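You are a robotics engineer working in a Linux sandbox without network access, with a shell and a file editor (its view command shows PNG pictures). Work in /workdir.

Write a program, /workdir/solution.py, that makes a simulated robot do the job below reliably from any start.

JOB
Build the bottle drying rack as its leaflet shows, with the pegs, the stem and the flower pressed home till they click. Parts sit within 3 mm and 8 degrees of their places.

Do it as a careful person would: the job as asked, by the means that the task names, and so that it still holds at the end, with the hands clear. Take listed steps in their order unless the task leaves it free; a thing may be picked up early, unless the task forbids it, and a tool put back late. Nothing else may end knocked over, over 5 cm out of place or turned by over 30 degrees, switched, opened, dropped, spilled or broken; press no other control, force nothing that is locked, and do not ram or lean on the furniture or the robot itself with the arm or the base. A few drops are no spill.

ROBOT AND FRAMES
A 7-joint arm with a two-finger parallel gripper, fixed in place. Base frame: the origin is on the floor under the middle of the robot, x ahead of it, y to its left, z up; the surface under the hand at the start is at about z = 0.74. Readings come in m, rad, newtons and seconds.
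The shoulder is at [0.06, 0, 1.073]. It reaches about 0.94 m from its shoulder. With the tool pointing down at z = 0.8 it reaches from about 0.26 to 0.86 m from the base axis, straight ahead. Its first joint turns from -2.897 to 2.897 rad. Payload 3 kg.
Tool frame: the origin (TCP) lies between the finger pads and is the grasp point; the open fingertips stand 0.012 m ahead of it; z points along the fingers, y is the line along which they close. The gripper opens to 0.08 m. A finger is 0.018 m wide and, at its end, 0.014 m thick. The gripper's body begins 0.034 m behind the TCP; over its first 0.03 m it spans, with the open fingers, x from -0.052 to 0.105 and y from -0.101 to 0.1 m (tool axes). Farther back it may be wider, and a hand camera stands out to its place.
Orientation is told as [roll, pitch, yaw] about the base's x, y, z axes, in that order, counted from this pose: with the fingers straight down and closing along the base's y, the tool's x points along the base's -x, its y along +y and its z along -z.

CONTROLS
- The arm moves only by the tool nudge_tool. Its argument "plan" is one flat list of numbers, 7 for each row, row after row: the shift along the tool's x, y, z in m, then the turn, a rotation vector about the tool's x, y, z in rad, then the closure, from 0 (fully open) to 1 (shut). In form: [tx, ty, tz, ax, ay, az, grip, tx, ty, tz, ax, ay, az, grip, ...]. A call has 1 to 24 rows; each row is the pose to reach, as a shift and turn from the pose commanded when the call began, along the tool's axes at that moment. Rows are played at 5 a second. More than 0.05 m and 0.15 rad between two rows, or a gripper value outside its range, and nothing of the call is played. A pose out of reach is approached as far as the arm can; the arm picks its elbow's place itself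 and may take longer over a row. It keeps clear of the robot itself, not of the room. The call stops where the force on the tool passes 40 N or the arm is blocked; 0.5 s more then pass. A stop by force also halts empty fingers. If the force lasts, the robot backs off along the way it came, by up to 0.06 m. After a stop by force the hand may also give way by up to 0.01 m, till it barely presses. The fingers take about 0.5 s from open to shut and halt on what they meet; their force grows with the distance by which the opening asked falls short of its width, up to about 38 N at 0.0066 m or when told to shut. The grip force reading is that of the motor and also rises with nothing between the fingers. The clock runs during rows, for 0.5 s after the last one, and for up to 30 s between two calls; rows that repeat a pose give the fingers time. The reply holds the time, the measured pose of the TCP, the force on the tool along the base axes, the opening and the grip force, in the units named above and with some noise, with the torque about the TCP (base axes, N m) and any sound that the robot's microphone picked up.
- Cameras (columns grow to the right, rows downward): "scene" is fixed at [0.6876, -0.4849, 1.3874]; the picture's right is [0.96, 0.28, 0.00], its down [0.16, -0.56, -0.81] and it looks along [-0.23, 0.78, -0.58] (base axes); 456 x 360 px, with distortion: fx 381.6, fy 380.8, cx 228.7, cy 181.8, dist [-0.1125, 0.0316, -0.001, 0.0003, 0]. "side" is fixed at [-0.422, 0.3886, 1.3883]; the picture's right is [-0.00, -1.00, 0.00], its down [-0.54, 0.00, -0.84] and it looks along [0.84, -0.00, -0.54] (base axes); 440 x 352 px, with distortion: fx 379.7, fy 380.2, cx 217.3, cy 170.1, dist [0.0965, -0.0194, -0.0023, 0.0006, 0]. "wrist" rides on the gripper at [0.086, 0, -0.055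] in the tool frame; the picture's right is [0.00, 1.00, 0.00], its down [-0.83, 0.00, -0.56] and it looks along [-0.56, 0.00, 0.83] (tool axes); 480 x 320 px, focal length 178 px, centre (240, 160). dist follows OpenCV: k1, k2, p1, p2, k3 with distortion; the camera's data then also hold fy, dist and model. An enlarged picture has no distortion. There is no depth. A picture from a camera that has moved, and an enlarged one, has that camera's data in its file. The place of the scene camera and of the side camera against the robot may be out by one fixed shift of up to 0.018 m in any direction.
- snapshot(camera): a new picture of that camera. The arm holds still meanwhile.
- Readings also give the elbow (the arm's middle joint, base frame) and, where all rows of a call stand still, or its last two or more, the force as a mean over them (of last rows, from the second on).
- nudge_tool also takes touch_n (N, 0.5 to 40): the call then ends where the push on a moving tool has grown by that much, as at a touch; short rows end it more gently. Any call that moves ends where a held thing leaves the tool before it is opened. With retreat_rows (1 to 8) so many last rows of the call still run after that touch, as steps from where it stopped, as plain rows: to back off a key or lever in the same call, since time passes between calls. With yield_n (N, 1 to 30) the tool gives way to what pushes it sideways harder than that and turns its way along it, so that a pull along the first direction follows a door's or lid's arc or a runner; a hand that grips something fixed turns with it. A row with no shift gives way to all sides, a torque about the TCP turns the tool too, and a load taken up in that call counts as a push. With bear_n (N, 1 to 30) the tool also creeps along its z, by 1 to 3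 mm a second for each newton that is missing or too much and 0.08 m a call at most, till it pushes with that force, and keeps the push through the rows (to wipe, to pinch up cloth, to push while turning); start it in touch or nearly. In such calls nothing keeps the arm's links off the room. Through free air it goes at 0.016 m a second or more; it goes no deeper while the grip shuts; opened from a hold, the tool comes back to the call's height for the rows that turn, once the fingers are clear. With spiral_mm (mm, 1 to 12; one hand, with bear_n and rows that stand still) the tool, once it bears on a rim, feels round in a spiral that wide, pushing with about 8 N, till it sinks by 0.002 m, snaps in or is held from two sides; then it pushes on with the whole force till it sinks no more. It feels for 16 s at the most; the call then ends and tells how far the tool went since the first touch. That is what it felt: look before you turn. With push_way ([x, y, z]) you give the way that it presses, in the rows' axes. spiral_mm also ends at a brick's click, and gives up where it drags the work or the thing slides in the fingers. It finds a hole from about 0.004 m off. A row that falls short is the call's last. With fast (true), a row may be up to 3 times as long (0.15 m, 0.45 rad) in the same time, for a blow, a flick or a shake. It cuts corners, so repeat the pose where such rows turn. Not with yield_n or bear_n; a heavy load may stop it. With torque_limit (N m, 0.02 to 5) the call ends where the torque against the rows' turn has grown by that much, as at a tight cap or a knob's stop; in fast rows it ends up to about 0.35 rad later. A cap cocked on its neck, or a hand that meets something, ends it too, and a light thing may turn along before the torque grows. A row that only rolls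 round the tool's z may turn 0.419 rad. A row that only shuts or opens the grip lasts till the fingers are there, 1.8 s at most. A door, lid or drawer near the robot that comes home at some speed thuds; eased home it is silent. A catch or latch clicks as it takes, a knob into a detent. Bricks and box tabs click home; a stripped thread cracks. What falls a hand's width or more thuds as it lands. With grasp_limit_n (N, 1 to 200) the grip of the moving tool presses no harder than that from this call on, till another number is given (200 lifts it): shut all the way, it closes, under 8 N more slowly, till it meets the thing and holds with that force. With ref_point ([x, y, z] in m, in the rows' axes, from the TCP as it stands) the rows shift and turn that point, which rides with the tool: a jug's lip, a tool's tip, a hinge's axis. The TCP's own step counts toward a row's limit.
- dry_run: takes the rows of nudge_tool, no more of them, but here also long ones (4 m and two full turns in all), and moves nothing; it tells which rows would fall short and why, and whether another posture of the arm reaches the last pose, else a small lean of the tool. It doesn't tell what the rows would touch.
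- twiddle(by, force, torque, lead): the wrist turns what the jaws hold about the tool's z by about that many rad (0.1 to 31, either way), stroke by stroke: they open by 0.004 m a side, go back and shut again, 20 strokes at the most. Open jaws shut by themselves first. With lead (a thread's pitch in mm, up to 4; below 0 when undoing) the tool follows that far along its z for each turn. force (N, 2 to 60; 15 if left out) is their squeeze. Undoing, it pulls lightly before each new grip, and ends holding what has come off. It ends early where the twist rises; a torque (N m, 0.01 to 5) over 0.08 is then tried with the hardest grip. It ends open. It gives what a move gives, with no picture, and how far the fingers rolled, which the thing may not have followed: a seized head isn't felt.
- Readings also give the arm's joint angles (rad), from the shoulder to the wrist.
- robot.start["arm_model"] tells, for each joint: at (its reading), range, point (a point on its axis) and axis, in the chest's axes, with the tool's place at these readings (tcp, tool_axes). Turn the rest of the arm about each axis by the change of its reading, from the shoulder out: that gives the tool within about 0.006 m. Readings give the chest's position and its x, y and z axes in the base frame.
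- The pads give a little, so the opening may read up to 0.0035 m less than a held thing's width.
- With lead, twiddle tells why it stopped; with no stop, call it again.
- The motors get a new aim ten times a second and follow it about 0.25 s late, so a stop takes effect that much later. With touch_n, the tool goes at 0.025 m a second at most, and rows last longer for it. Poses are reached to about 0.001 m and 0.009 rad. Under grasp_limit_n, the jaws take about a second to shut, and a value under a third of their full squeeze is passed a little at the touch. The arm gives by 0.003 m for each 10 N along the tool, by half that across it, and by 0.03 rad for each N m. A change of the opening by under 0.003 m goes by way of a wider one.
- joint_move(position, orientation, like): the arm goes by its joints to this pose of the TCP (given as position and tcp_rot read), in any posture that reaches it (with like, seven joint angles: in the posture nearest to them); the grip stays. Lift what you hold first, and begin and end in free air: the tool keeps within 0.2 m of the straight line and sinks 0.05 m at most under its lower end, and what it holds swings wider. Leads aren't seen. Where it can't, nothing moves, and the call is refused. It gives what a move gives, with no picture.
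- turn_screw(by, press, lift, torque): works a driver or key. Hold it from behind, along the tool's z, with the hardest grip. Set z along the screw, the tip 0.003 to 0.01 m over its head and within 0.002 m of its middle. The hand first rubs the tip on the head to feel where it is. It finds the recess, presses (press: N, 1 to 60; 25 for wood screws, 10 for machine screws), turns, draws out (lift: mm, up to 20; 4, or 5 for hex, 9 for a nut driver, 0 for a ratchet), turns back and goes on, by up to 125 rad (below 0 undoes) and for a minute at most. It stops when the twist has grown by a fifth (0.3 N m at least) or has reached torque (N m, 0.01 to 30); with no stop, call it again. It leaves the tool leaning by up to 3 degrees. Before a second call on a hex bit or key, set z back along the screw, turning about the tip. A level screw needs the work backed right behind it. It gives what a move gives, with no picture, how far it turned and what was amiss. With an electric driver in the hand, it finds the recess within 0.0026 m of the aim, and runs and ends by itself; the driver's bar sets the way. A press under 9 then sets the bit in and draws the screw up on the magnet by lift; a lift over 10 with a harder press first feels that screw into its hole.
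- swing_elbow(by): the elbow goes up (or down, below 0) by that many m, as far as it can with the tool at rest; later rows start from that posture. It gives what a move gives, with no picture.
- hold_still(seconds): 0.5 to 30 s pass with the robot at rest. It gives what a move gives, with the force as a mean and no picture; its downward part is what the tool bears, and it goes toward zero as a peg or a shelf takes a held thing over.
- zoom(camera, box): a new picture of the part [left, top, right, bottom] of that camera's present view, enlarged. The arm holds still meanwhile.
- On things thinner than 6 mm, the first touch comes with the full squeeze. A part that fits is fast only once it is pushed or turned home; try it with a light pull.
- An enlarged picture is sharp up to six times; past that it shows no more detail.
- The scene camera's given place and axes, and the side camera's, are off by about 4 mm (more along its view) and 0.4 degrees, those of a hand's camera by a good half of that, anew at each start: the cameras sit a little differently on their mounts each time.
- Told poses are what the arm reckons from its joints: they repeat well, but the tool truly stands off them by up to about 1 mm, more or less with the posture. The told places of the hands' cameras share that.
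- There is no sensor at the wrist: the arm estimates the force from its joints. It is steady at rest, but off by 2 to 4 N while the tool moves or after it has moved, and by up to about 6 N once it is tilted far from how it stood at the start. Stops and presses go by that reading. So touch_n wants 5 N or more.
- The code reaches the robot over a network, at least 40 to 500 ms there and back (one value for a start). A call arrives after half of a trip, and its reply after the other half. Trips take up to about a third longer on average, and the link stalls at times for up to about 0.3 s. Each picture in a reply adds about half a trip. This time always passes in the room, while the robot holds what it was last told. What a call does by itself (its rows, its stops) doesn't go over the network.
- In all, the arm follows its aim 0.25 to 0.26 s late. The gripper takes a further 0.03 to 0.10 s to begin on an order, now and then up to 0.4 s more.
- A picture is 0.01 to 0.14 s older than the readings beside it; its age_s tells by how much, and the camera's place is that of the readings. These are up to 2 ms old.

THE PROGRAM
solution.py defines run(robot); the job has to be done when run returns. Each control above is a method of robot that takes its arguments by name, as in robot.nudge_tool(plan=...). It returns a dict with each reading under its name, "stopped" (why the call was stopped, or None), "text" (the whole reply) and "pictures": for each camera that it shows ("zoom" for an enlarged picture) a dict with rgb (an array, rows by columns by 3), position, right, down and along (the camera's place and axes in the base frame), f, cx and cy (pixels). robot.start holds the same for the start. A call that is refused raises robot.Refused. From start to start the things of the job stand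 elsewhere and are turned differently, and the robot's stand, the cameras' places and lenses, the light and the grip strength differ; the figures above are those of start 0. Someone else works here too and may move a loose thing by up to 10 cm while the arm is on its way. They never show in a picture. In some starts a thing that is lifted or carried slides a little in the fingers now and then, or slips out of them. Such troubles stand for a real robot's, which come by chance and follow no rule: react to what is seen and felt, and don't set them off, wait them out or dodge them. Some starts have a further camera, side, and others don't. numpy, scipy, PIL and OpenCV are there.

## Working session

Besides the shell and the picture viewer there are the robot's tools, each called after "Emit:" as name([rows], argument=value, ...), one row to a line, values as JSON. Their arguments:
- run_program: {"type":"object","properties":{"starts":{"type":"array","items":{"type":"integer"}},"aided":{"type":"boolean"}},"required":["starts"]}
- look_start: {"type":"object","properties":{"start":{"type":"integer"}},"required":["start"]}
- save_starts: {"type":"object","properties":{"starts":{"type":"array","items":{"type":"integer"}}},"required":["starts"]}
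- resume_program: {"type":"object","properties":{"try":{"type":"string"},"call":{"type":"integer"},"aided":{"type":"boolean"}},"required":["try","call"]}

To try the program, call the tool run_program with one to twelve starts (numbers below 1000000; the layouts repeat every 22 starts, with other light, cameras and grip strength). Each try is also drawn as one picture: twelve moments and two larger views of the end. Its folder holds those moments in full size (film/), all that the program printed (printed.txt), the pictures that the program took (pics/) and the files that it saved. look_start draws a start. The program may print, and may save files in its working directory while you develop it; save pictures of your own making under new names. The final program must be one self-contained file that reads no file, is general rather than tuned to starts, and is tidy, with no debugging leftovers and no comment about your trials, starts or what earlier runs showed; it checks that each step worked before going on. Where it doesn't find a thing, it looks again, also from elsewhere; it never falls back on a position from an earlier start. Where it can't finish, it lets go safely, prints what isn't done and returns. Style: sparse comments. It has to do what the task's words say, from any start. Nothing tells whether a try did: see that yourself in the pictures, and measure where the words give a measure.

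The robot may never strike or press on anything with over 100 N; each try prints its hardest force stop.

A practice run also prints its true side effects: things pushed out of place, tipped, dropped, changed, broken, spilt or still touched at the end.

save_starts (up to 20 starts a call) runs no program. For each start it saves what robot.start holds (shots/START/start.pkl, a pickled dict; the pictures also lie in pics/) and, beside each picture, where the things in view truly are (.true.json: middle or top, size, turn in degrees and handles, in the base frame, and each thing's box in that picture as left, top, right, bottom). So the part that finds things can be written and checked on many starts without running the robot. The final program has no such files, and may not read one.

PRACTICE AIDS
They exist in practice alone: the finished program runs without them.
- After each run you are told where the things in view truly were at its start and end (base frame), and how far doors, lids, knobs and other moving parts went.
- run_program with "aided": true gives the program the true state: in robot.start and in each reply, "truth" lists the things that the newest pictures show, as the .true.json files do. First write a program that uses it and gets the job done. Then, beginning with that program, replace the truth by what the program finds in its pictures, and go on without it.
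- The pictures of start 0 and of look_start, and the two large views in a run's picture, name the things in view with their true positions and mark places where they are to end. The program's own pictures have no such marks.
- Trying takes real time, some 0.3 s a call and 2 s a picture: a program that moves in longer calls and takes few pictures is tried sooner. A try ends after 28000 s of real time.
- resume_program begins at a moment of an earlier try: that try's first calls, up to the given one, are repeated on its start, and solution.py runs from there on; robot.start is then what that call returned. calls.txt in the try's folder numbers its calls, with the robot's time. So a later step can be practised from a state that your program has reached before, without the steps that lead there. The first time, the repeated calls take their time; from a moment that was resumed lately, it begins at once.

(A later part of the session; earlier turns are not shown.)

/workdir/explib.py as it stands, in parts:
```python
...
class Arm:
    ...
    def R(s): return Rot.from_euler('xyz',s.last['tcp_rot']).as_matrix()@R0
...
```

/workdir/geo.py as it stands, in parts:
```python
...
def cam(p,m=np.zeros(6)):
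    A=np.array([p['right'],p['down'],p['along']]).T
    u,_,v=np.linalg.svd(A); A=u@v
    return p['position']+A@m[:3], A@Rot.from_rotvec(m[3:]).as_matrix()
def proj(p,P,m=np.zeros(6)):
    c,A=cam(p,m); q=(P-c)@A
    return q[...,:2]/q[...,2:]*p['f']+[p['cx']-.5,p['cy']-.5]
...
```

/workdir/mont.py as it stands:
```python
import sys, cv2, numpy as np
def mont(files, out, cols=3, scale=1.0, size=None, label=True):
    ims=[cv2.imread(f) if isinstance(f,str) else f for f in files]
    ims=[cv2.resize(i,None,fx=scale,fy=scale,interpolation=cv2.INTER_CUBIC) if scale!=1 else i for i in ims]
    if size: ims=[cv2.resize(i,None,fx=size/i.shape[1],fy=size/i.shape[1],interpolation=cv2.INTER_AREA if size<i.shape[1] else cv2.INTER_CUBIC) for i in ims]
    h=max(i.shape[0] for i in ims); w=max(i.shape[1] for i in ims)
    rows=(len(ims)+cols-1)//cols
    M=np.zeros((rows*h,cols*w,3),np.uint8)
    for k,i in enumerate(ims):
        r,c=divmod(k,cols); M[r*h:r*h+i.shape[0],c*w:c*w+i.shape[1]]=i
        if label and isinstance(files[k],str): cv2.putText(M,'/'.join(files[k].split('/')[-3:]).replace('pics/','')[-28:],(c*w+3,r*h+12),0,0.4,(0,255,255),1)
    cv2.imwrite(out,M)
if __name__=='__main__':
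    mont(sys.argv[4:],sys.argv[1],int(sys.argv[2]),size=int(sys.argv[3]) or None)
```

View /workdir/v/a.png

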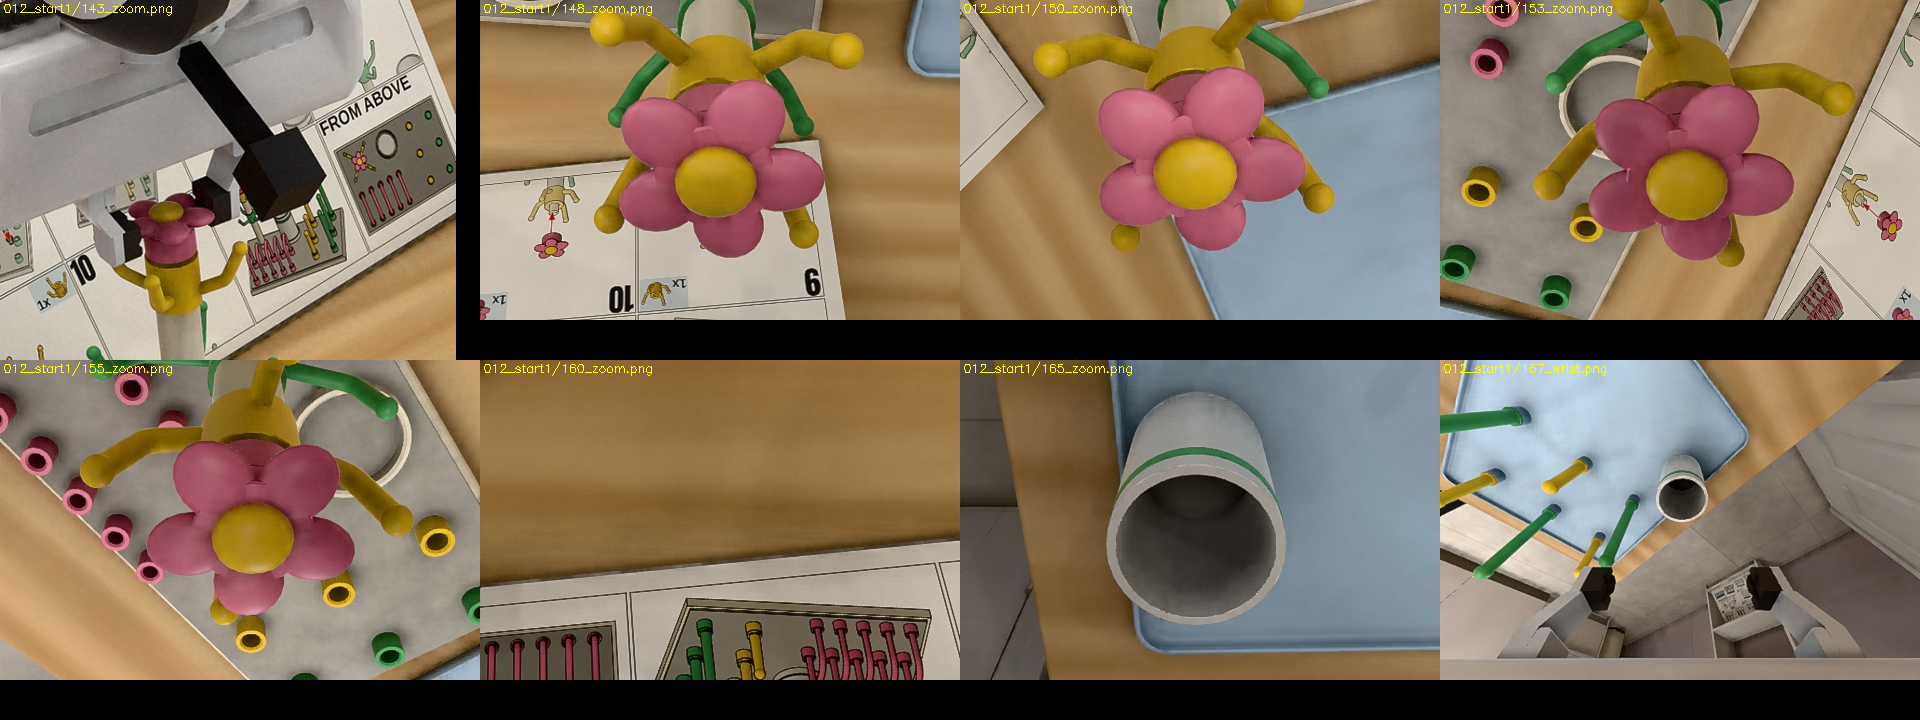

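```bash
cd /workdir; cat > f7.py <<'E'
from geo import *
from mont import mont
im=cv2.imread('runs/003_start1/pics/007_zoom.png'); k=456/640
src=np.float32([[330,1137-1010],[467,1059-1010],[510,1170-1010],[378,1254-1010]])*k
H=cv2.getPerspectiveTransform(src,np.float32([[0,0],[640,0],[640,400],[0,400]]))
a=cv2.warpPerspective(im,H,(640,400),flags=cv2.INTER_CUBIC)
L=pickle.load(open('runs/005_start1/log.pkl','rb')); out=[a]; last=None
R0=np.diag([-1.,1,-1])
def box(lo,hi,R=np.eye(3),c=0):
    v=np.array([[(lo,hi)[(i>>j)&1][j] for j in range(3)] for i in range(8)])@R.T+c
    return [(v[i],v[i|1<<j]) for i in range(8) for j in range(3) if not i>>j&1]
Rc=np.array([[0,1,0],[-.827,0,-.562],[-.562,0,.827]]).T
E=box([-.02,-.102,-.06],[.02,.102,-.034])+box([-.032,-.104,-.1],[.032,.104,-.06])+box([-.052,-.017,-.10],[-.027,.017,-.05])+box([-.0135,-.0135,-.027],[.0135,.0135,0],Rc,np.array([.086,0,-.055]))+box([-.009,.04,-.012],[.009,.054,.012])+box([-.009,-.054,-.012],[.009,-.04,.012])
n=0
for nm,ar,r in L:
    if 'position' in r: last=r
    elif nm=='zoom':
        n+=1
        if n in(12,13,15,16,14):
            p=r['pictures']['zoom']; R=Rot.from_euler('xyz',last['tcp_rot']).as_matrix()@R0; t=np.array(last['position'])
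            f=lambda q: proj(p,R@q+t)
            im=cv2.resize(p['rgb'][...,::-1],None,fx=1.4,fy=1.4)
            for u,v in E: cv2.line(im,tuple((f(u)*1.4).astype(int).tolist()),tuple((f(v)*1.4).astype(int).tolist()),(0,0,255),1)
            out.append(im)
mont(out,'v/a.png',3)
E
python3 f7.py
```

```text
(no output)
```

View /workdir/v/a.png

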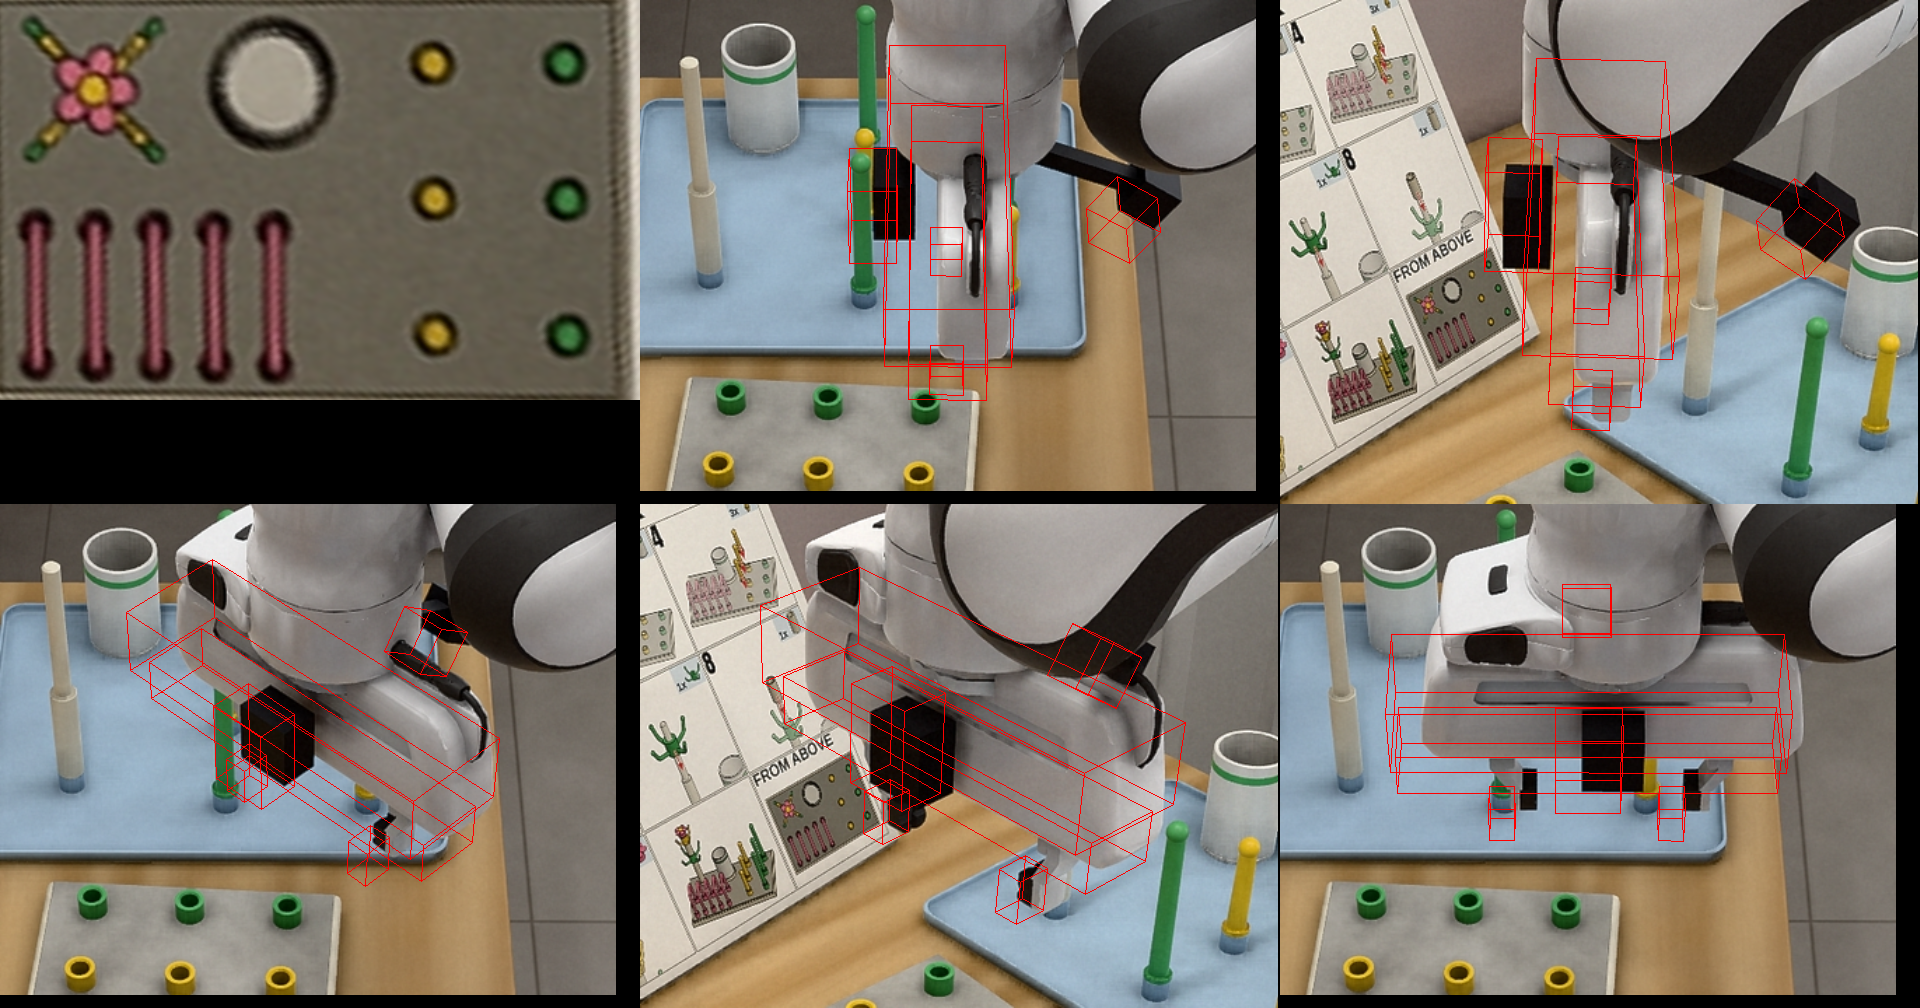

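```bash
cd /workdir; cat > f8.py <<'E'
from geo import *
import json,glob
from mont import mont
def projd(p,P):
    c,A=cam(p); q=(P-c)@A; x=q[...,0]/q[...,2]; y=q[...,1]/q[...,2]
    if 'dist' in p:
        k1,k2,p1,p2,_=p['dist']; r=x*x+y*y; g=1+k1*r+k2*r*r
        x,y=x*g+2*p1*x*y+p2*(r+2*x*x),y*g+p1*(r+2*y*y)+2*p2*x*y
    return np.stack([x*p['f']+p['cx']-.5,y*p.get('fy',p['f'])+p['cy']-.5],-1)
def things(s):
    return json.load(open(f'shots/{s}/pics/000_scene.true.json'))['things']
def frame(s):
    T=things(s); pg=np.array([t['centre'][:2] for t in T if 'peg' in t['name']]); hp=np.array([t['centre'][:2] for t in T if 'hoop' in t['name']])
    a=np.radians(round(([t['yaw'] for t in T if 'peg' in t['name']][0]+90)/45)*45)
    R=Rot.from_euler('z',a).as_matrix()[:2,:2]
    o=(pg.mean(0)+hp.mean(0))/2
    return R,o
if __name__=='__main__':
  out=[]
  for s in (0,1,2,6,8,13,15,18):
    d=pickle.load(open(f'shots/{s}/start.pkl','rb')); R,o=frame(s)
    v,u=np.mgrid[.55:-.35:-.003,.85:-.65:-.003]
    P=np.concatenate([np.stack([v,u],-1)@R.T+o,np.full(v.shape+(1,),.74)],-1)
    p=d['pictures']['scene']; uv=projd(p,P).astype(np.float32)
    out.append(cv2.remap(p['rgb'][...,::-1].copy(),uv[...,0],uv[...,1],cv2.INTER_LINEAR))
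    if s==1:
        im=out[-1].copy()
        for q in range(22):
            R,o=frame(q)
            for t in things(q):
                c=(np.array(t['centre'][:2])-o)@R; col={'wide':(0,160,0),'narr':(0,255,255),'spac':(255,255,255),'spoo':(255,0,0),'dryi':(0,0,0)}.get(t['name'][:4],(0,0,255))
                cv2.circle(im,(int((.85-c[1])/.003),int((.55-c[0])/.003)),3,col,-1)
            c=-o@R; print(q,c)
        allim=im
  mont(out+[allim],'v/a.png',3,size=620)
  d=pickle.load(open('shots/1/start.pkl','rb'))['pictures']
  def tri(a,b):
    return least_squares(lambda P:np.r_[projd(d['scene'],P)-a,projd(d['side'],P)-b],[.7,0,.8]).x
  for a,b in [((113,82),(62,162)),((212,47),(77,57)),((156,174),(141,216))]: print(tri(a,b))
E
python3 f8.py | tr '\n' ' '
```

```text
0 [-0.498  0.111] 1 [-0.443  -0.0034] 2 [-0.4008  0.1625] 3 [-0.45    0.0151] 4 [-0.3944  0.145 ] 5 [-0.448  0.061] 6 [-0.498 -0.039] 7 [-0.5358  0.0583] 8 [-0.5034  0.064 ] 9 [-0.4964  0.064 ] 10 [-0.4517  0.0125] 11 [-0.3955  0.0162] 12 [-0.4406  0.1075] 13 [-0.398   0.1109] 14 [-0.496   0.1141] 15 [-0.4524  0.114 ] 16 [-0.5083  0.0081] 17 [-0.5056  0.1107] 18 [-0.497   0.1678] 19 [-0.348  0.061] 20 [-0.398   0.1645] 21 [-0.3982  0.0151] [0.8541 0.1801 1.0222] [ 0.9012 -0.2449  1.0151] [0.692  0.1727 0.7655] 
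```

View /workdir/v/a.png

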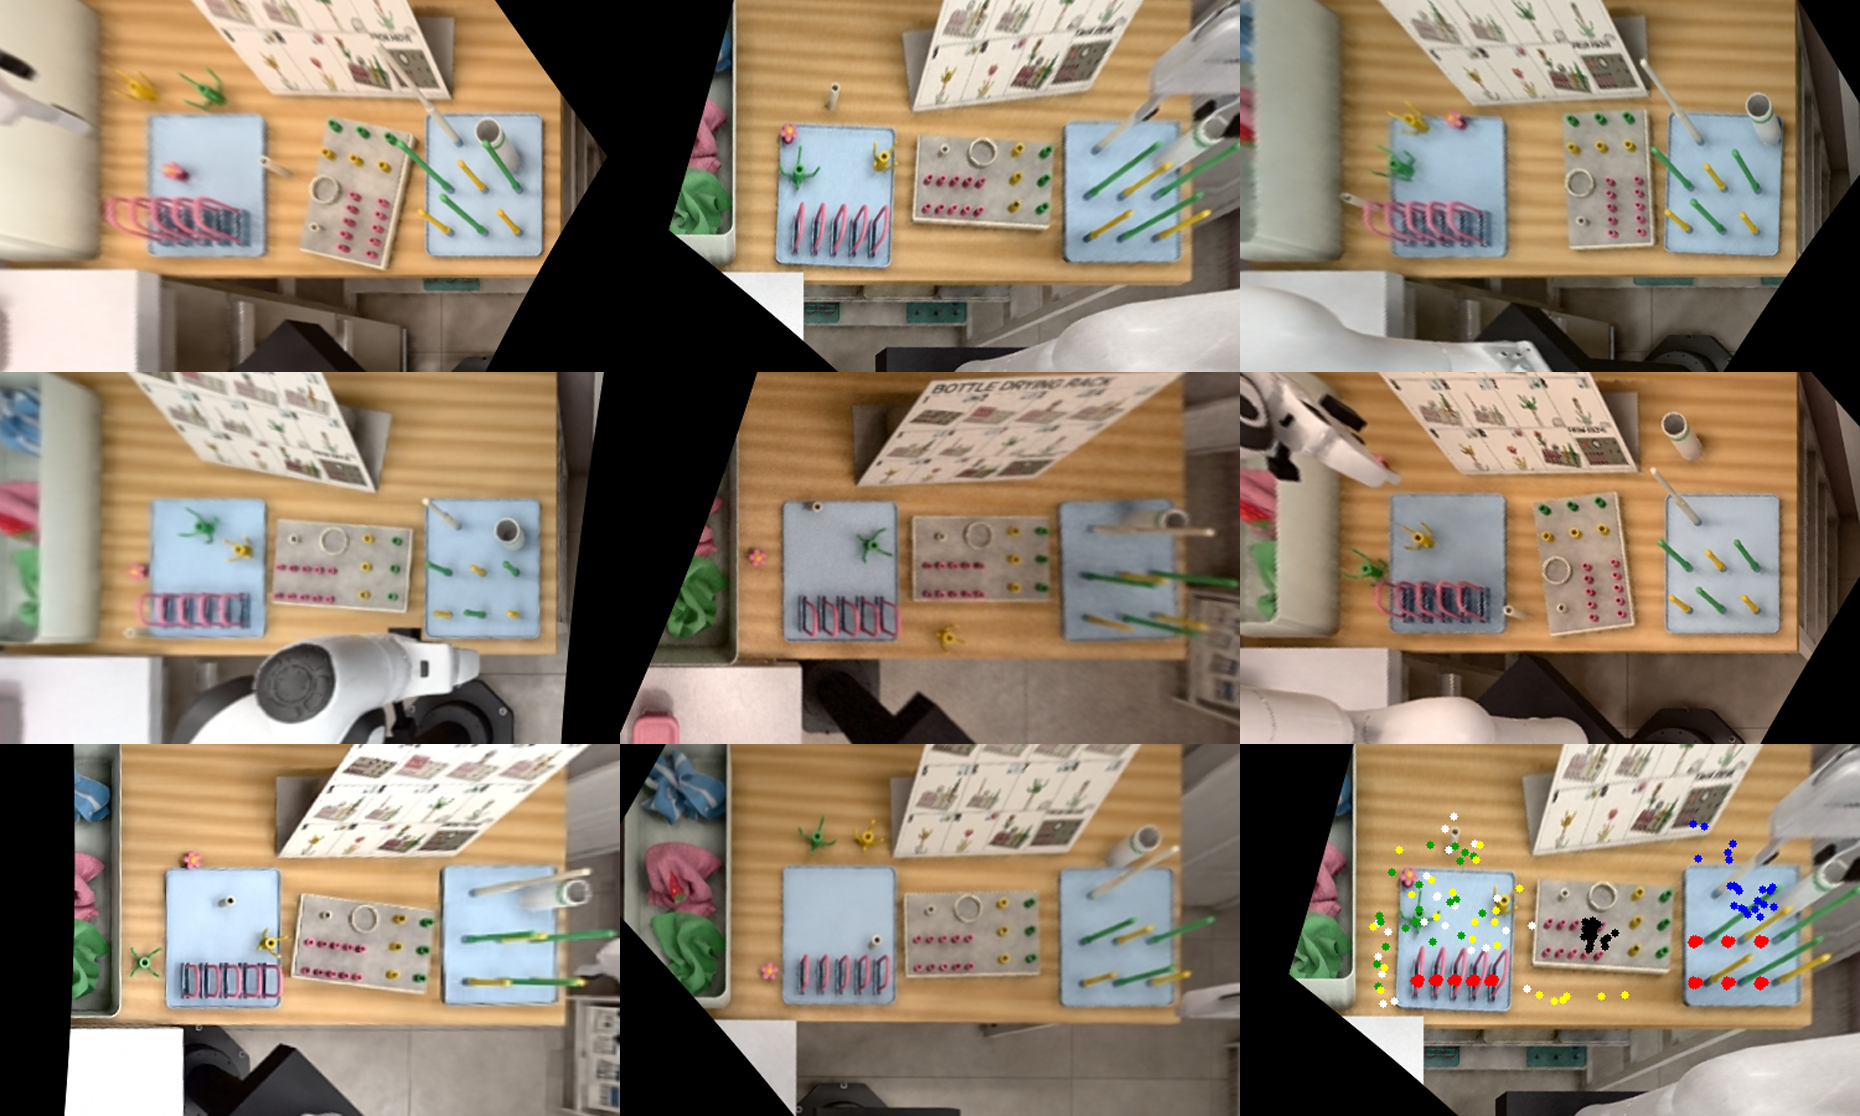

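```bash
cd /workdir && ls && cat explib.py && cat geo.py
```

```text
explib.py
f1.py
f2.py
f3.py
f4.py
f5.py
f6.py
f7.py
f8.py
geo.py
mont.py
pics
runs
shots
solution.py
start0
truth_all.py
v
x_base.npy
import numpy as np, cv2, pickle, time
from scipy.spatial.transform import Rotation as Rot
R0=np.diag([-1.,1,-1])
def Rz(a): return Rot.from_euler('z',a).as_matrix()
def down(yaw,tilt=0.):
    return Rz(yaw)@R0@Rot.from_euler('y',tilt).as_matrix()
class Arm:
    def __init__(s,robot):
        s.r=robot; s.last=robot.start; s.grip=1-robot.start['grip_width']/0.08 if robot.start['grip_force']<3 else 1.0; s.grip=float(np.clip(s.grip,0,1)); s.log=[]
    @property
    def p(s): return np.array(s.last['position'])
    @property
    def R(s): return Rot.from_euler('xyz',s.last['tcp_rot']).as_matrix()@R0
    def call(s,name,**k):
        t=time.time()
        r=getattr(s.r,name)(**k)
        if 'position' in r: s.last=r
        s.log.append((name,k,r))
        return r
    def go(s,p,R=None,step=0.045,grip=None,hold=0,**k):
        if grip is not None: s.grip=grip
        p=np.array(p,float); R=s.R if R is None else R
        while True:
            d=s.R.T@(p-s.p); w=Rot.from_matrix(s.R.T@R).as_rotvec()
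            n=int(max(1,np.ceil(np.linalg.norm(d)/step),np.ceil(np.linalg.norm(w)/0.14)))
            m=min(n,24-hold)
            rows=[[*(d*i/n),*(w*i/n),s.grip] for i in range(1,m+1)]
            rows+=[rows[-1]]*hold
            r=s.call('nudge_tool',plan=[float(x) for q in rows for x in q],**k)
            if m==n or r['stopped']: return r
    def zoom(s,cam,P,half,ref=None):
        c=ref
        q=np.array(P)-c['position']; z=q@c['along']
        x,y=q@c['right']/z,q@c['down']/z
        if 'dist' in c:
            k1,k2=c['dist'][:2]; r2=x*x+y*y; g=1+k1*r2+k2*r2*r2; x*=g;y*=g
        u,v=c['cx']+c['f']*x,c['cy']+c['f']*y
        h,w=c['rgb'].shape[:2]; hv=half*h/w
        u=np.clip(u,half,w-half); v=np.clip(v,hv,h-hv)
        return s.call('zoom',camera=cam,box=[float(u-half),float(v-hv),float(u+half),float(v+hv)])['pictures']['zoom']
    def wcam(s):
        c=dict(s.r.start['pictures']['wrist'])
        R=s.R
        c.update(position=s.p+R@[0.086,0,-0.055],right=R@[0,1,0],down=R@[-.827,0,-.562],along=R@[-.562,0,.827])
        return c
    def wz(s,P,half): return s.zoom('wrist',P,half,s.wcam())
    def sz(s,P,half,cam='scene'): return s.zoom(cam,P,half,s.r.start['pictures'][cam])
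    def save(s,f='log.pkl'): pickle.dump(s.log,open(f,'wb'))
def look(a,P,yaw,h,ang,half,tilt=0.):
    R=down(np.radians(yaw),np.radians(tilt)); fw=np.array([np.cos(np.radians(yaw)),np.sin(np.radians(yaw)),0])
    C=np.array(P)+[0,0,h]-fw*h*np.tan(np.radians(ang))
    p=C-R@[0.086,0,-0.055]
    a.go(p,R); r=a.go(p,R,hold=1)
    if r['stopped']: print('STOP',r['text'])
    return a.wz(P,half) if half else None
np.set_printoptions(precision=4,suppress=True,linewidth=200)
class Arm2(Arm):
    def __init__(s,robot):
        super().__init__(robot); s.cp,s.cR=s.p,s.R
    def mv(s,p=None,R=None,w=None,step=0.045,hold=2,tag=None,**k):
        if w is not None: s.grip=1-w/0.08
        p=s.cp if p is None else np.array(p,float); R=s.cR if R is None else R
        while True:
            d=s.cR.T@(p-s.cp); o=Rot.from_matrix(s.cR.T@R).as_rotvec()
            n=int(max(1,np.ceil(np.linalg.norm(d)/step),np.ceil(np.linalg.norm(o)/0.14)))
            m=min(n,24-hold)
            rows=[[*(d*i/n),*(o*i/n),s.grip] for i in range(1,m+1)]
            rows+=[rows[-1]]*hold
            r=s.call('nudge_tool',plan=[float(x) for q in rows for x in q],**k)
            s.cp,s.cR=s.cp+s.cR@d*m/n,s.cR@Rot.from_rotvec(o*m/n).as_matrix()
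            if r['stopped'] or 'bear_n' in k: s.cp,s.cR=s.p,s.R
            if m==n or r['stopped']: break
        if tag or r['stopped']: print(tag,r['position'],r['tcp_rot'],r['ft_force'],r['grip_width'],r['grip_force'],r['stopped'],{a:b for a,b in r.items() if a not in STD})
        return r
STD=['stopped', 'text', 't', 'position', 'tcp_rot', 'ft_force', 'wrist_torque', 'grip_width', 'grip_force', 'joint angles', 'elbow', "joints allow a turn about the tool's z of", 'chest position', 'chest axes', 'truth', 'pictures','mean force']
Z=np.array([0,0,1.])
def B(x,y,z=0): return np.array([.5472,-.0043,0])+Rz(-1.637)@[x,y,z]
import numpy as np, cv2, pickle
from scipy.spatial.transform import Rotation as Rot
from scipy.optimize import least_squares
from scipy.ndimage import gaussian_filter1d
np.set_printoptions(precision=4,suppress=True,linewidth=200)
def unit(v): return v/np.linalg.norm(v,axis=-1,keepdims=True)
def pics(run):
    L=pickle.load(open(f'runs/{run}/log.pkl','rb'))
    return [r['pictures'][k] for n,a,r in L for k in r.get('pictures',{})]
def cam(p,m=np.zeros(6)):
    A=np.array([p['right'],p['down'],p['along']]).T
    u,_,v=np.linalg.svd(A); A=u@v
    return p['position']+A@m[:3], A@Rot.from_rotvec(m[3:]).as_matrix()
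def proj(p,P,m=np.zeros(6)):
    c,A=cam(p,m); q=(P-c)@A
    return q[...,:2]/q[...,2:]*p['f']+[p['cx']-.5,p['cy']-.5]
def back(p,uv,z,m=np.zeros(6)):
    c,A=cam(p,m); d=A@np.r_[(np.array(uv)-[p['cx']-.5,p['cy']-.5])/p['f'],1]
    return c+d*(z-c[2])/d[2]
def contour(prims,eye):
    P,T=[],[]
    for k in prims:
        if k[0]=='rim':
            c,r=np.array(k[1]),k[2]; a=np.linspace(0,2*np.pi,k[3] if len(k)>3 else 32,endpoint=False)
            e=np.c_[np.cos(a),np.sin(a),0*a]; P.append(c+r*e); T.append(np.c_[-e[:,1],e[:,0],0*a])
        elif k[0] in('ball','egg'):
            c=np.array(k[1]); M=np.eye(3)*k[2] if k[0]=='ball' else k[2]
            w=np.linalg.solve(M,eye-c); d=np.linalg.norm(w); w/=d
            u=unit(np.cross(w,[.3,.9,.1])); v=np.cross(w,u); a=np.linspace(0,2*np.pi,32,endpoint=False)[:,None]
            P.append(c+(w/d+np.sqrt(1-1/d/d)*(u*np.cos(a)+v*np.sin(a)))@M.T); T.append(unit((-u*np.sin(a)+v*np.cos(a))@M.T))
        elif k[0] in('rod','cyl'):
            a,b,r=np.array(k[1]),np.array(k[2]),k[3]; t=unit(b-a); w=eye-a; w=w-t*(w@t); d=max(np.linalg.norm(w),r*1.001); w=unit(w); s=np.cross(t,w)
            n=k[4] if len(k)>4 else 12; q=a+(b-a)*((np.arange(n)+.5)/n)[:,None]
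            for g in(1,-1): P.append(q+r*(w*r/d+g*s*np.sqrt(1-r*r/d/d))); T.append(np.tile(t,(n,1)))
    return np.vstack(P),np.vstack(T)
def sdf(prims,X):
    D=np.full(X.shape[:-1],1.)
    for k in prims:
        if k[0]=='ball': d=np.linalg.norm(X-k[1],axis=-1)-k[2]
        elif k[0]=='egg': d=(np.linalg.norm((X-k[1])@np.linalg.inv(k[2]).T,axis=-1)-1)*.003
        elif k[0] in('rod','cyl'):
            a,b=np.array(k[1]),np.array(k[2]); L=np.linalg.norm(b-a); t=(b-a)/L; s=(X-a)@t
            if k[0]=='rod': d=np.linalg.norm(X-a-np.clip(s,0,L)[...,None]*t,axis=-1)-k[3]
            else: d=np.maximum(np.linalg.norm(X-a-s[...,None]*t,axis=-1)-k[3],np.maximum(-s,s-L))
        else: continue
        D=np.minimum(D,d)
    return D
def visible(prims,P,eye):
    X=P[:,None]+unit(eye-P)[:,None]*np.r_[0,np.geomspace(.0005,.1,50)][:,None]
    return sdf(prims,X).min(1)>-.00015
def edges(p,uv,n,L):
    if 'lab' not in p: p['lab']=cv2.cvtColor(p['rgb'].astype(np.float32)/255,cv2.COLOR_RGB2Lab)
    s=np.arange(-L-3,L+3.1,.5); t=n[:,::-1]*[1,-1]; pr=0
    for o in(-1,0,1):
        X=(uv[:,None]+n[:,None]*s[:,None]+o*t[:,None]).astype(np.float32)
        pr=pr+cv2.remap(p['lab'],X[...,0],X[...,1],cv2.INTER_LINEAR,borderMode=cv2.BORDER_REPLICATE)/3
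    g=np.linalg.norm(gaussian_filter1d(pr,1.5,axis=1,order=1),axis=2)*2
    pk=np.zeros_like(g); pk[:,1:-1]=g[:,1:-1]*((g[:,1:-1]>=g[:,:-2])&(g[:,1:-1]>g[:,2:]))
    sc=pk*np.exp(-(s/L)**2)*(abs(s)<=L); i=np.clip(sc.argmax(1),1,len(s)-2); r=np.arange(len(uv))
    a,b,c=g[r,i-1],g[r,i],g[r,i+1]; d=s[i]+.25*(a-c)/np.minimum(a-2*b+c,-1e-6)
    h,w=p['rgb'].shape[:2]
    ok=(sc[r,i]>1.5)&(uv>3).all(1)&(uv[:,0]<w-4)&(uv[:,1]<h-4)
    return d,ok
def fit(ps,model,x0,Ls,prior=None,out=None,quiet=False):
    """model(x,i)->(prims,R,t,mount)"""
    x=np.array(x0,float)
    def pts(x,i):
        pr,R,t,m=model(x,i); e=R.T@(cam(ps[i],m)[0]-t); P,T=contour(pr,e)
        return pr,e,P,proj(ps[i],P@R.T+t,m),(lambda:proj(ps[i],(P+1e-4*T)@R.T+t,m))
    for L in Ls:
        obs=[]
        for i,p in enumerate(ps):
            pr,e,P,uv,f=pts(x,i); n=unit(f()-uv)[:,::-1]*[1,-1]
            d,ok=edges(p,uv,n,L); ok&=visible(pr,P,e); obs.append((ok,(uv+n*d[:,None])[ok],n[ok]))
        def res(x):
            r=[((pts(x,i)[3][ok]-q)*n).sum(1) for i,(ok,q,n) in enumerate(obs)]
            return np.concatenate(r+([(x-x0)/prior*.3] if prior is not None else []))
        s=least_squares(res,x,loss='cauchy',f_scale=max(.4,L/5),x_scale=1e-3,diff_step=None,max_nfev=12); x=s.x
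        if not quiet: print(L,len(s.fun),'med',np.median(abs(s.fun)).round(3))
    if out:
        ims=[]
        for i,p in enumerate(ps):
            im=cv2.resize(p['rgb'][...,::-1],None,fx=2,fy=2,interpolation=cv2.INTER_CUBIC); pr,e,P,uv,f=pts(x,i)
            for u in uv[visible(pr,P,e)]: cv2.circle(im,tuple(np.round((u+.5)*2-.5).astype(int).tolist()),1,(255,0,0),-1)
            ims.append(im)
        from mont import mont; mont(ims,out,min(3,len(ims)),size=640)
    return x
```

```bash
cd /workdir && cat mont.py && cat f8.py && ls runs shots v && cat shots/0/pics/*scene.true.json | head -150
```

```text
import sys, cv2, numpy as np
def mont(files, out, cols=3, scale=1.0, size=None, label=True):
    ims=[cv2.imread(f) if isinstance(f,str) else f for f in files]
    ims=[cv2.resize(i,None,fx=scale,fy=scale,interpolation=cv2.INTER_CUBIC) if scale!=1 else i for i in ims]
    if size: ims=[cv2.resize(i,None,fx=size/i.shape[1],fy=size/i.shape[1],interpolation=cv2.INTER_AREA if size<i.shape[1] else cv2.INTER_CUBIC) for i in ims]
    h=max(i.shape[0] for i in ims); w=max(i.shape[1] for i in ims)
    rows=(len(ims)+cols-1)//cols
    M=np.zeros((rows*h,cols*w,3),np.uint8)
    for k,i in enumerate(ims):
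        r,c=divmod(k,cols); M[r*h:r*h+i.shape[0],c*w:c*w+i.shape[1]]=i
        if label and isinstance(files[k],str): cv2.putText(M,'/'.join(files[k].split('/')[-3:]).replace('pics/','')[-28:],(c*w+3,r*h+12),0,0.4,(0,255,255),1)
    cv2.imwrite(out,M)
if __name__=='__main__':
    mont(sys.argv[4:],sys.argv[1],int(sys.argv[2]),size=int(sys.argv[3]) or None)
from geo import *
import json,glob
from mont import mont
def projd(p,P):
    c,A=cam(p); q=(P-c)@A; x=q[...,0]/q[...,2]; y=q[...,1]/q[...,2]
    if 'dist' in p:
        k1,k2,p1,p2,_=p['dist']; r=x*x+y*y; g=1+k1*r+k2*r*r
        x,y=x*g+2*p1*x*y+p2*(r+2*x*x),y*g+p1*(r+2*y*y)+2*p2*x*y
    return np.stack([x*p['f']+p['cx']-.5,y*p.get('fy',p['f'])+p['cy']-.5],-1)
def things(s):
    return json.load(open(f'shots/{s}/pics/000_scene.true.json'))['things']
def frame(s):
    T=things(s); pg=np.array([t['centre'][:2] for t in T if 'peg' in t['name']]); hp=np.array([t['centre'][:2] for t in T if 'hoop' in t['name']])
    a=np.radians(round(([t['yaw'] for t in T if 'peg' in t['name']][0]+90)/45)*45)
    R=Rot.from_euler('z',a).as_matrix()[:2,:2]
    o=(pg.mean(0)+hp.mean(0))/2
    return R,o
if __name__=='__main__':
  out=[]
  for s in (0,1,2,6,8,13,15,18):
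    d=pickle.load(open(f'shots/{s}/start.pkl','rb')); R,o=frame(s)
    v,u=np.mgrid[.55:-.35:-.003,.85:-.65:-.003]
    P=np.concatenate([np.stack([v,u],-1)@R.T+o,np.full(v.shape+(1,),.74)],-1)
    p=d['pictures']['scene']; uv=projd(p,P).astype(np.float32)
    out.append(cv2.remap(p['rgb'][...,::-1].copy(),uv[...,0],uv[...,1],cv2.INTER_LINEAR))
    if s==1:
        im=out[-1].copy()
        for q in range(22):
            R,o=frame(q)
            for t in things(q):
                c=(np.array(t['centre'][:2])-o)@R; col={'wide':(0,160,0),'narr':(0,255,255),'spac':(255,255,255),'spoo':(255,0,0),'dryi':(0,0,0)}.get(t['name'][:4],(0,0,255))
                cv2.circle(im,(int((.85-c[1])/.003),int((.55-c[0])/.003)),3,col,-1)
            c=-o@R; print(q,c)
        allim=im
  mont(out+[allim],'v/a.png',3,size=620)
  d=pickle.load(open('shots/1/start.pkl','rb'))['pictures']
  def tri(a,b):
    return least_squares(lambda P:np.r_[projd(d['scene'],P)-a,projd(d['side'],P)-b],[.7,0,.8]).x
  for a,b in [((113,82),(62,162)),((212,47),(77,57)),((156,174),(141,216))]: print(tri(a,b))
runs:
003_start1
004_start1
005_start1
007_start1
008_start1
009_start1
010_start1
011_start1
012_start1

shots:
0
1
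10
11
114
12
13
137
14
15
16
160
17
18
183
19
2
20
206
21
22
229
23
252
3
4
45
5
6
68
7
8
9
91

v:
a.png
b.png
c.png
r1.png
r2.png
r3.png
r4.png
r5.png
{"time_s": 0.0, "things": [{"name": "drying rack base", "centre": [0.496, 0.293, 0.756], "size": [0.32, 0.2, 0.033], "yaw": 32.0, "tilt": 0, "foot_top_z": [0.74, 0.773], "box": [180, 166, 317, 235]}, {"name": "plate hoop", "centre": [0.124, 0.552, 0.782], "size": [0.008, 0.076, 0.077], "yaw": -45.0, "tilt": 3, "foot_top_z": [0.744, 0.821], "box": [147, 114, 169, 134]}, {"name": "plate hoop", "centre": [0.155, 0.52, 0.782], "size": [0.008, 0.076, 0.077], "yaw": -45.0, "tilt": 3, "foot_top_z": [0.744, 0.821], "box": [152, 120, 174, 140]}, {"name": "plate hoop", "centre": [0.187, 0.489, 0.782], "size": [0.008, 0.076, 0.077], "yaw": -45.0, "tilt": 3, "foot_top_z": [0.744, 0.821], "box": [156, 125, 179, 146]}, {"name": "plate hoop", "centre": [0.219, 0.457, 0.782], "size": [0.008, 0.076, 0.077], "yaw": -45.0, "tilt": 3, "foot_top_z": [0.744, 0.821], "box": [161, 131, 184, 152]}, {"name": "plate hoop", "centre": [0.251, 0.425, 0.782], "size": [0.008, 0.076, 0.077], "yaw": -45.0, "tilt": 3, "foot_top_z": [0.744, 0.821], "box": [166, 137, 190, 159]}, {"name": "wide branch ring", "centre": [0.418, 0.692, 0.757], "size": [0.07, 0.07, 0.033], "yaw": 147.0, "tilt": 0, "foot_top_z": [0.74, 0.773], "box": [239, 114, 266, 131]}, {"name": "narrow branch ring", "centre": [0.311, 0.809, 0.757], "size": [0.055, 0.055, 0.033], "yaw": -140.0, "tilt": 0, "foot_top_z": [0.74, 0.773], "box": [223, 100, 242, 113]}, {"name": "spacer sleeve", "centre": [0.408, 0.454, 0.76], "size": [0.021, 0.02, 0.04], "yaw": 73.0, "tilt": 0, "foot_top_z": [0.74, 0.78], "box": [227, 151, 235, 165]}, {"name": "spoon pot", "centre": [0.795, 0.102, 0.784], "size": [0.054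, 0.054, 0.08], "yaw": -21.0, "tilt": 0, "foot_top_z": [0.744, 0.824], "box": [347, 240, 382, 287]}, {"name": "short bottle peg", "centre": [0.582, 0.08, 0.788], "size": [0.019, 0.019, 0.084], "yaw": -45.0, "tilt": 0, "foot_top_z": [0.746, 0.83], "box": [256, 234, 265, 262]}, {"name": "short bottle peg", "centre": [0.695, -0.033, 0.788], "size": [0.019, 0.019, 0.084], "yaw": -45.0, "tilt": 0, "foot_top_z": [0.746, 0.83], "box": [300, 288, 314, 318]}, {"name": "short bottle peg", "centre": [0.709, 0.094, 0.788], "size": [0.019, 0.019, 0.084], "yaw": -45.0, "tilt": 0, "foot_top_z": [0.746, 0.83], "box": [316, 241, 329, 270]}, {"name": "tall bottle peg", "centre": [0.639, 0.023, 0.811], "size": [0.019, 0.019, 0.129], "yaw": -45.0, "tilt": 0, "foot_top_z": [0.746, 0.875], "box": [277, 242, 290, 288]}, {"name": "tall bottle peg", "centre": [0.653, 0.151, 0.811], "size": [0.019, 0.019, 0.129], "yaw": -45.0, "tilt": 0, "foot_top_z": [0.746, 0.875], "box": [294, 202, 307, 247]}, {"name": "tall bottle peg", "centre": [0.766, 0.037, 0.811], "size": [0.019, 0.019, 0.129], "yaw": -45.0, "tilt": 0, "foot_top_z": [0.746, 0.875], "box": [341, 250, 361, 297]}]}
```

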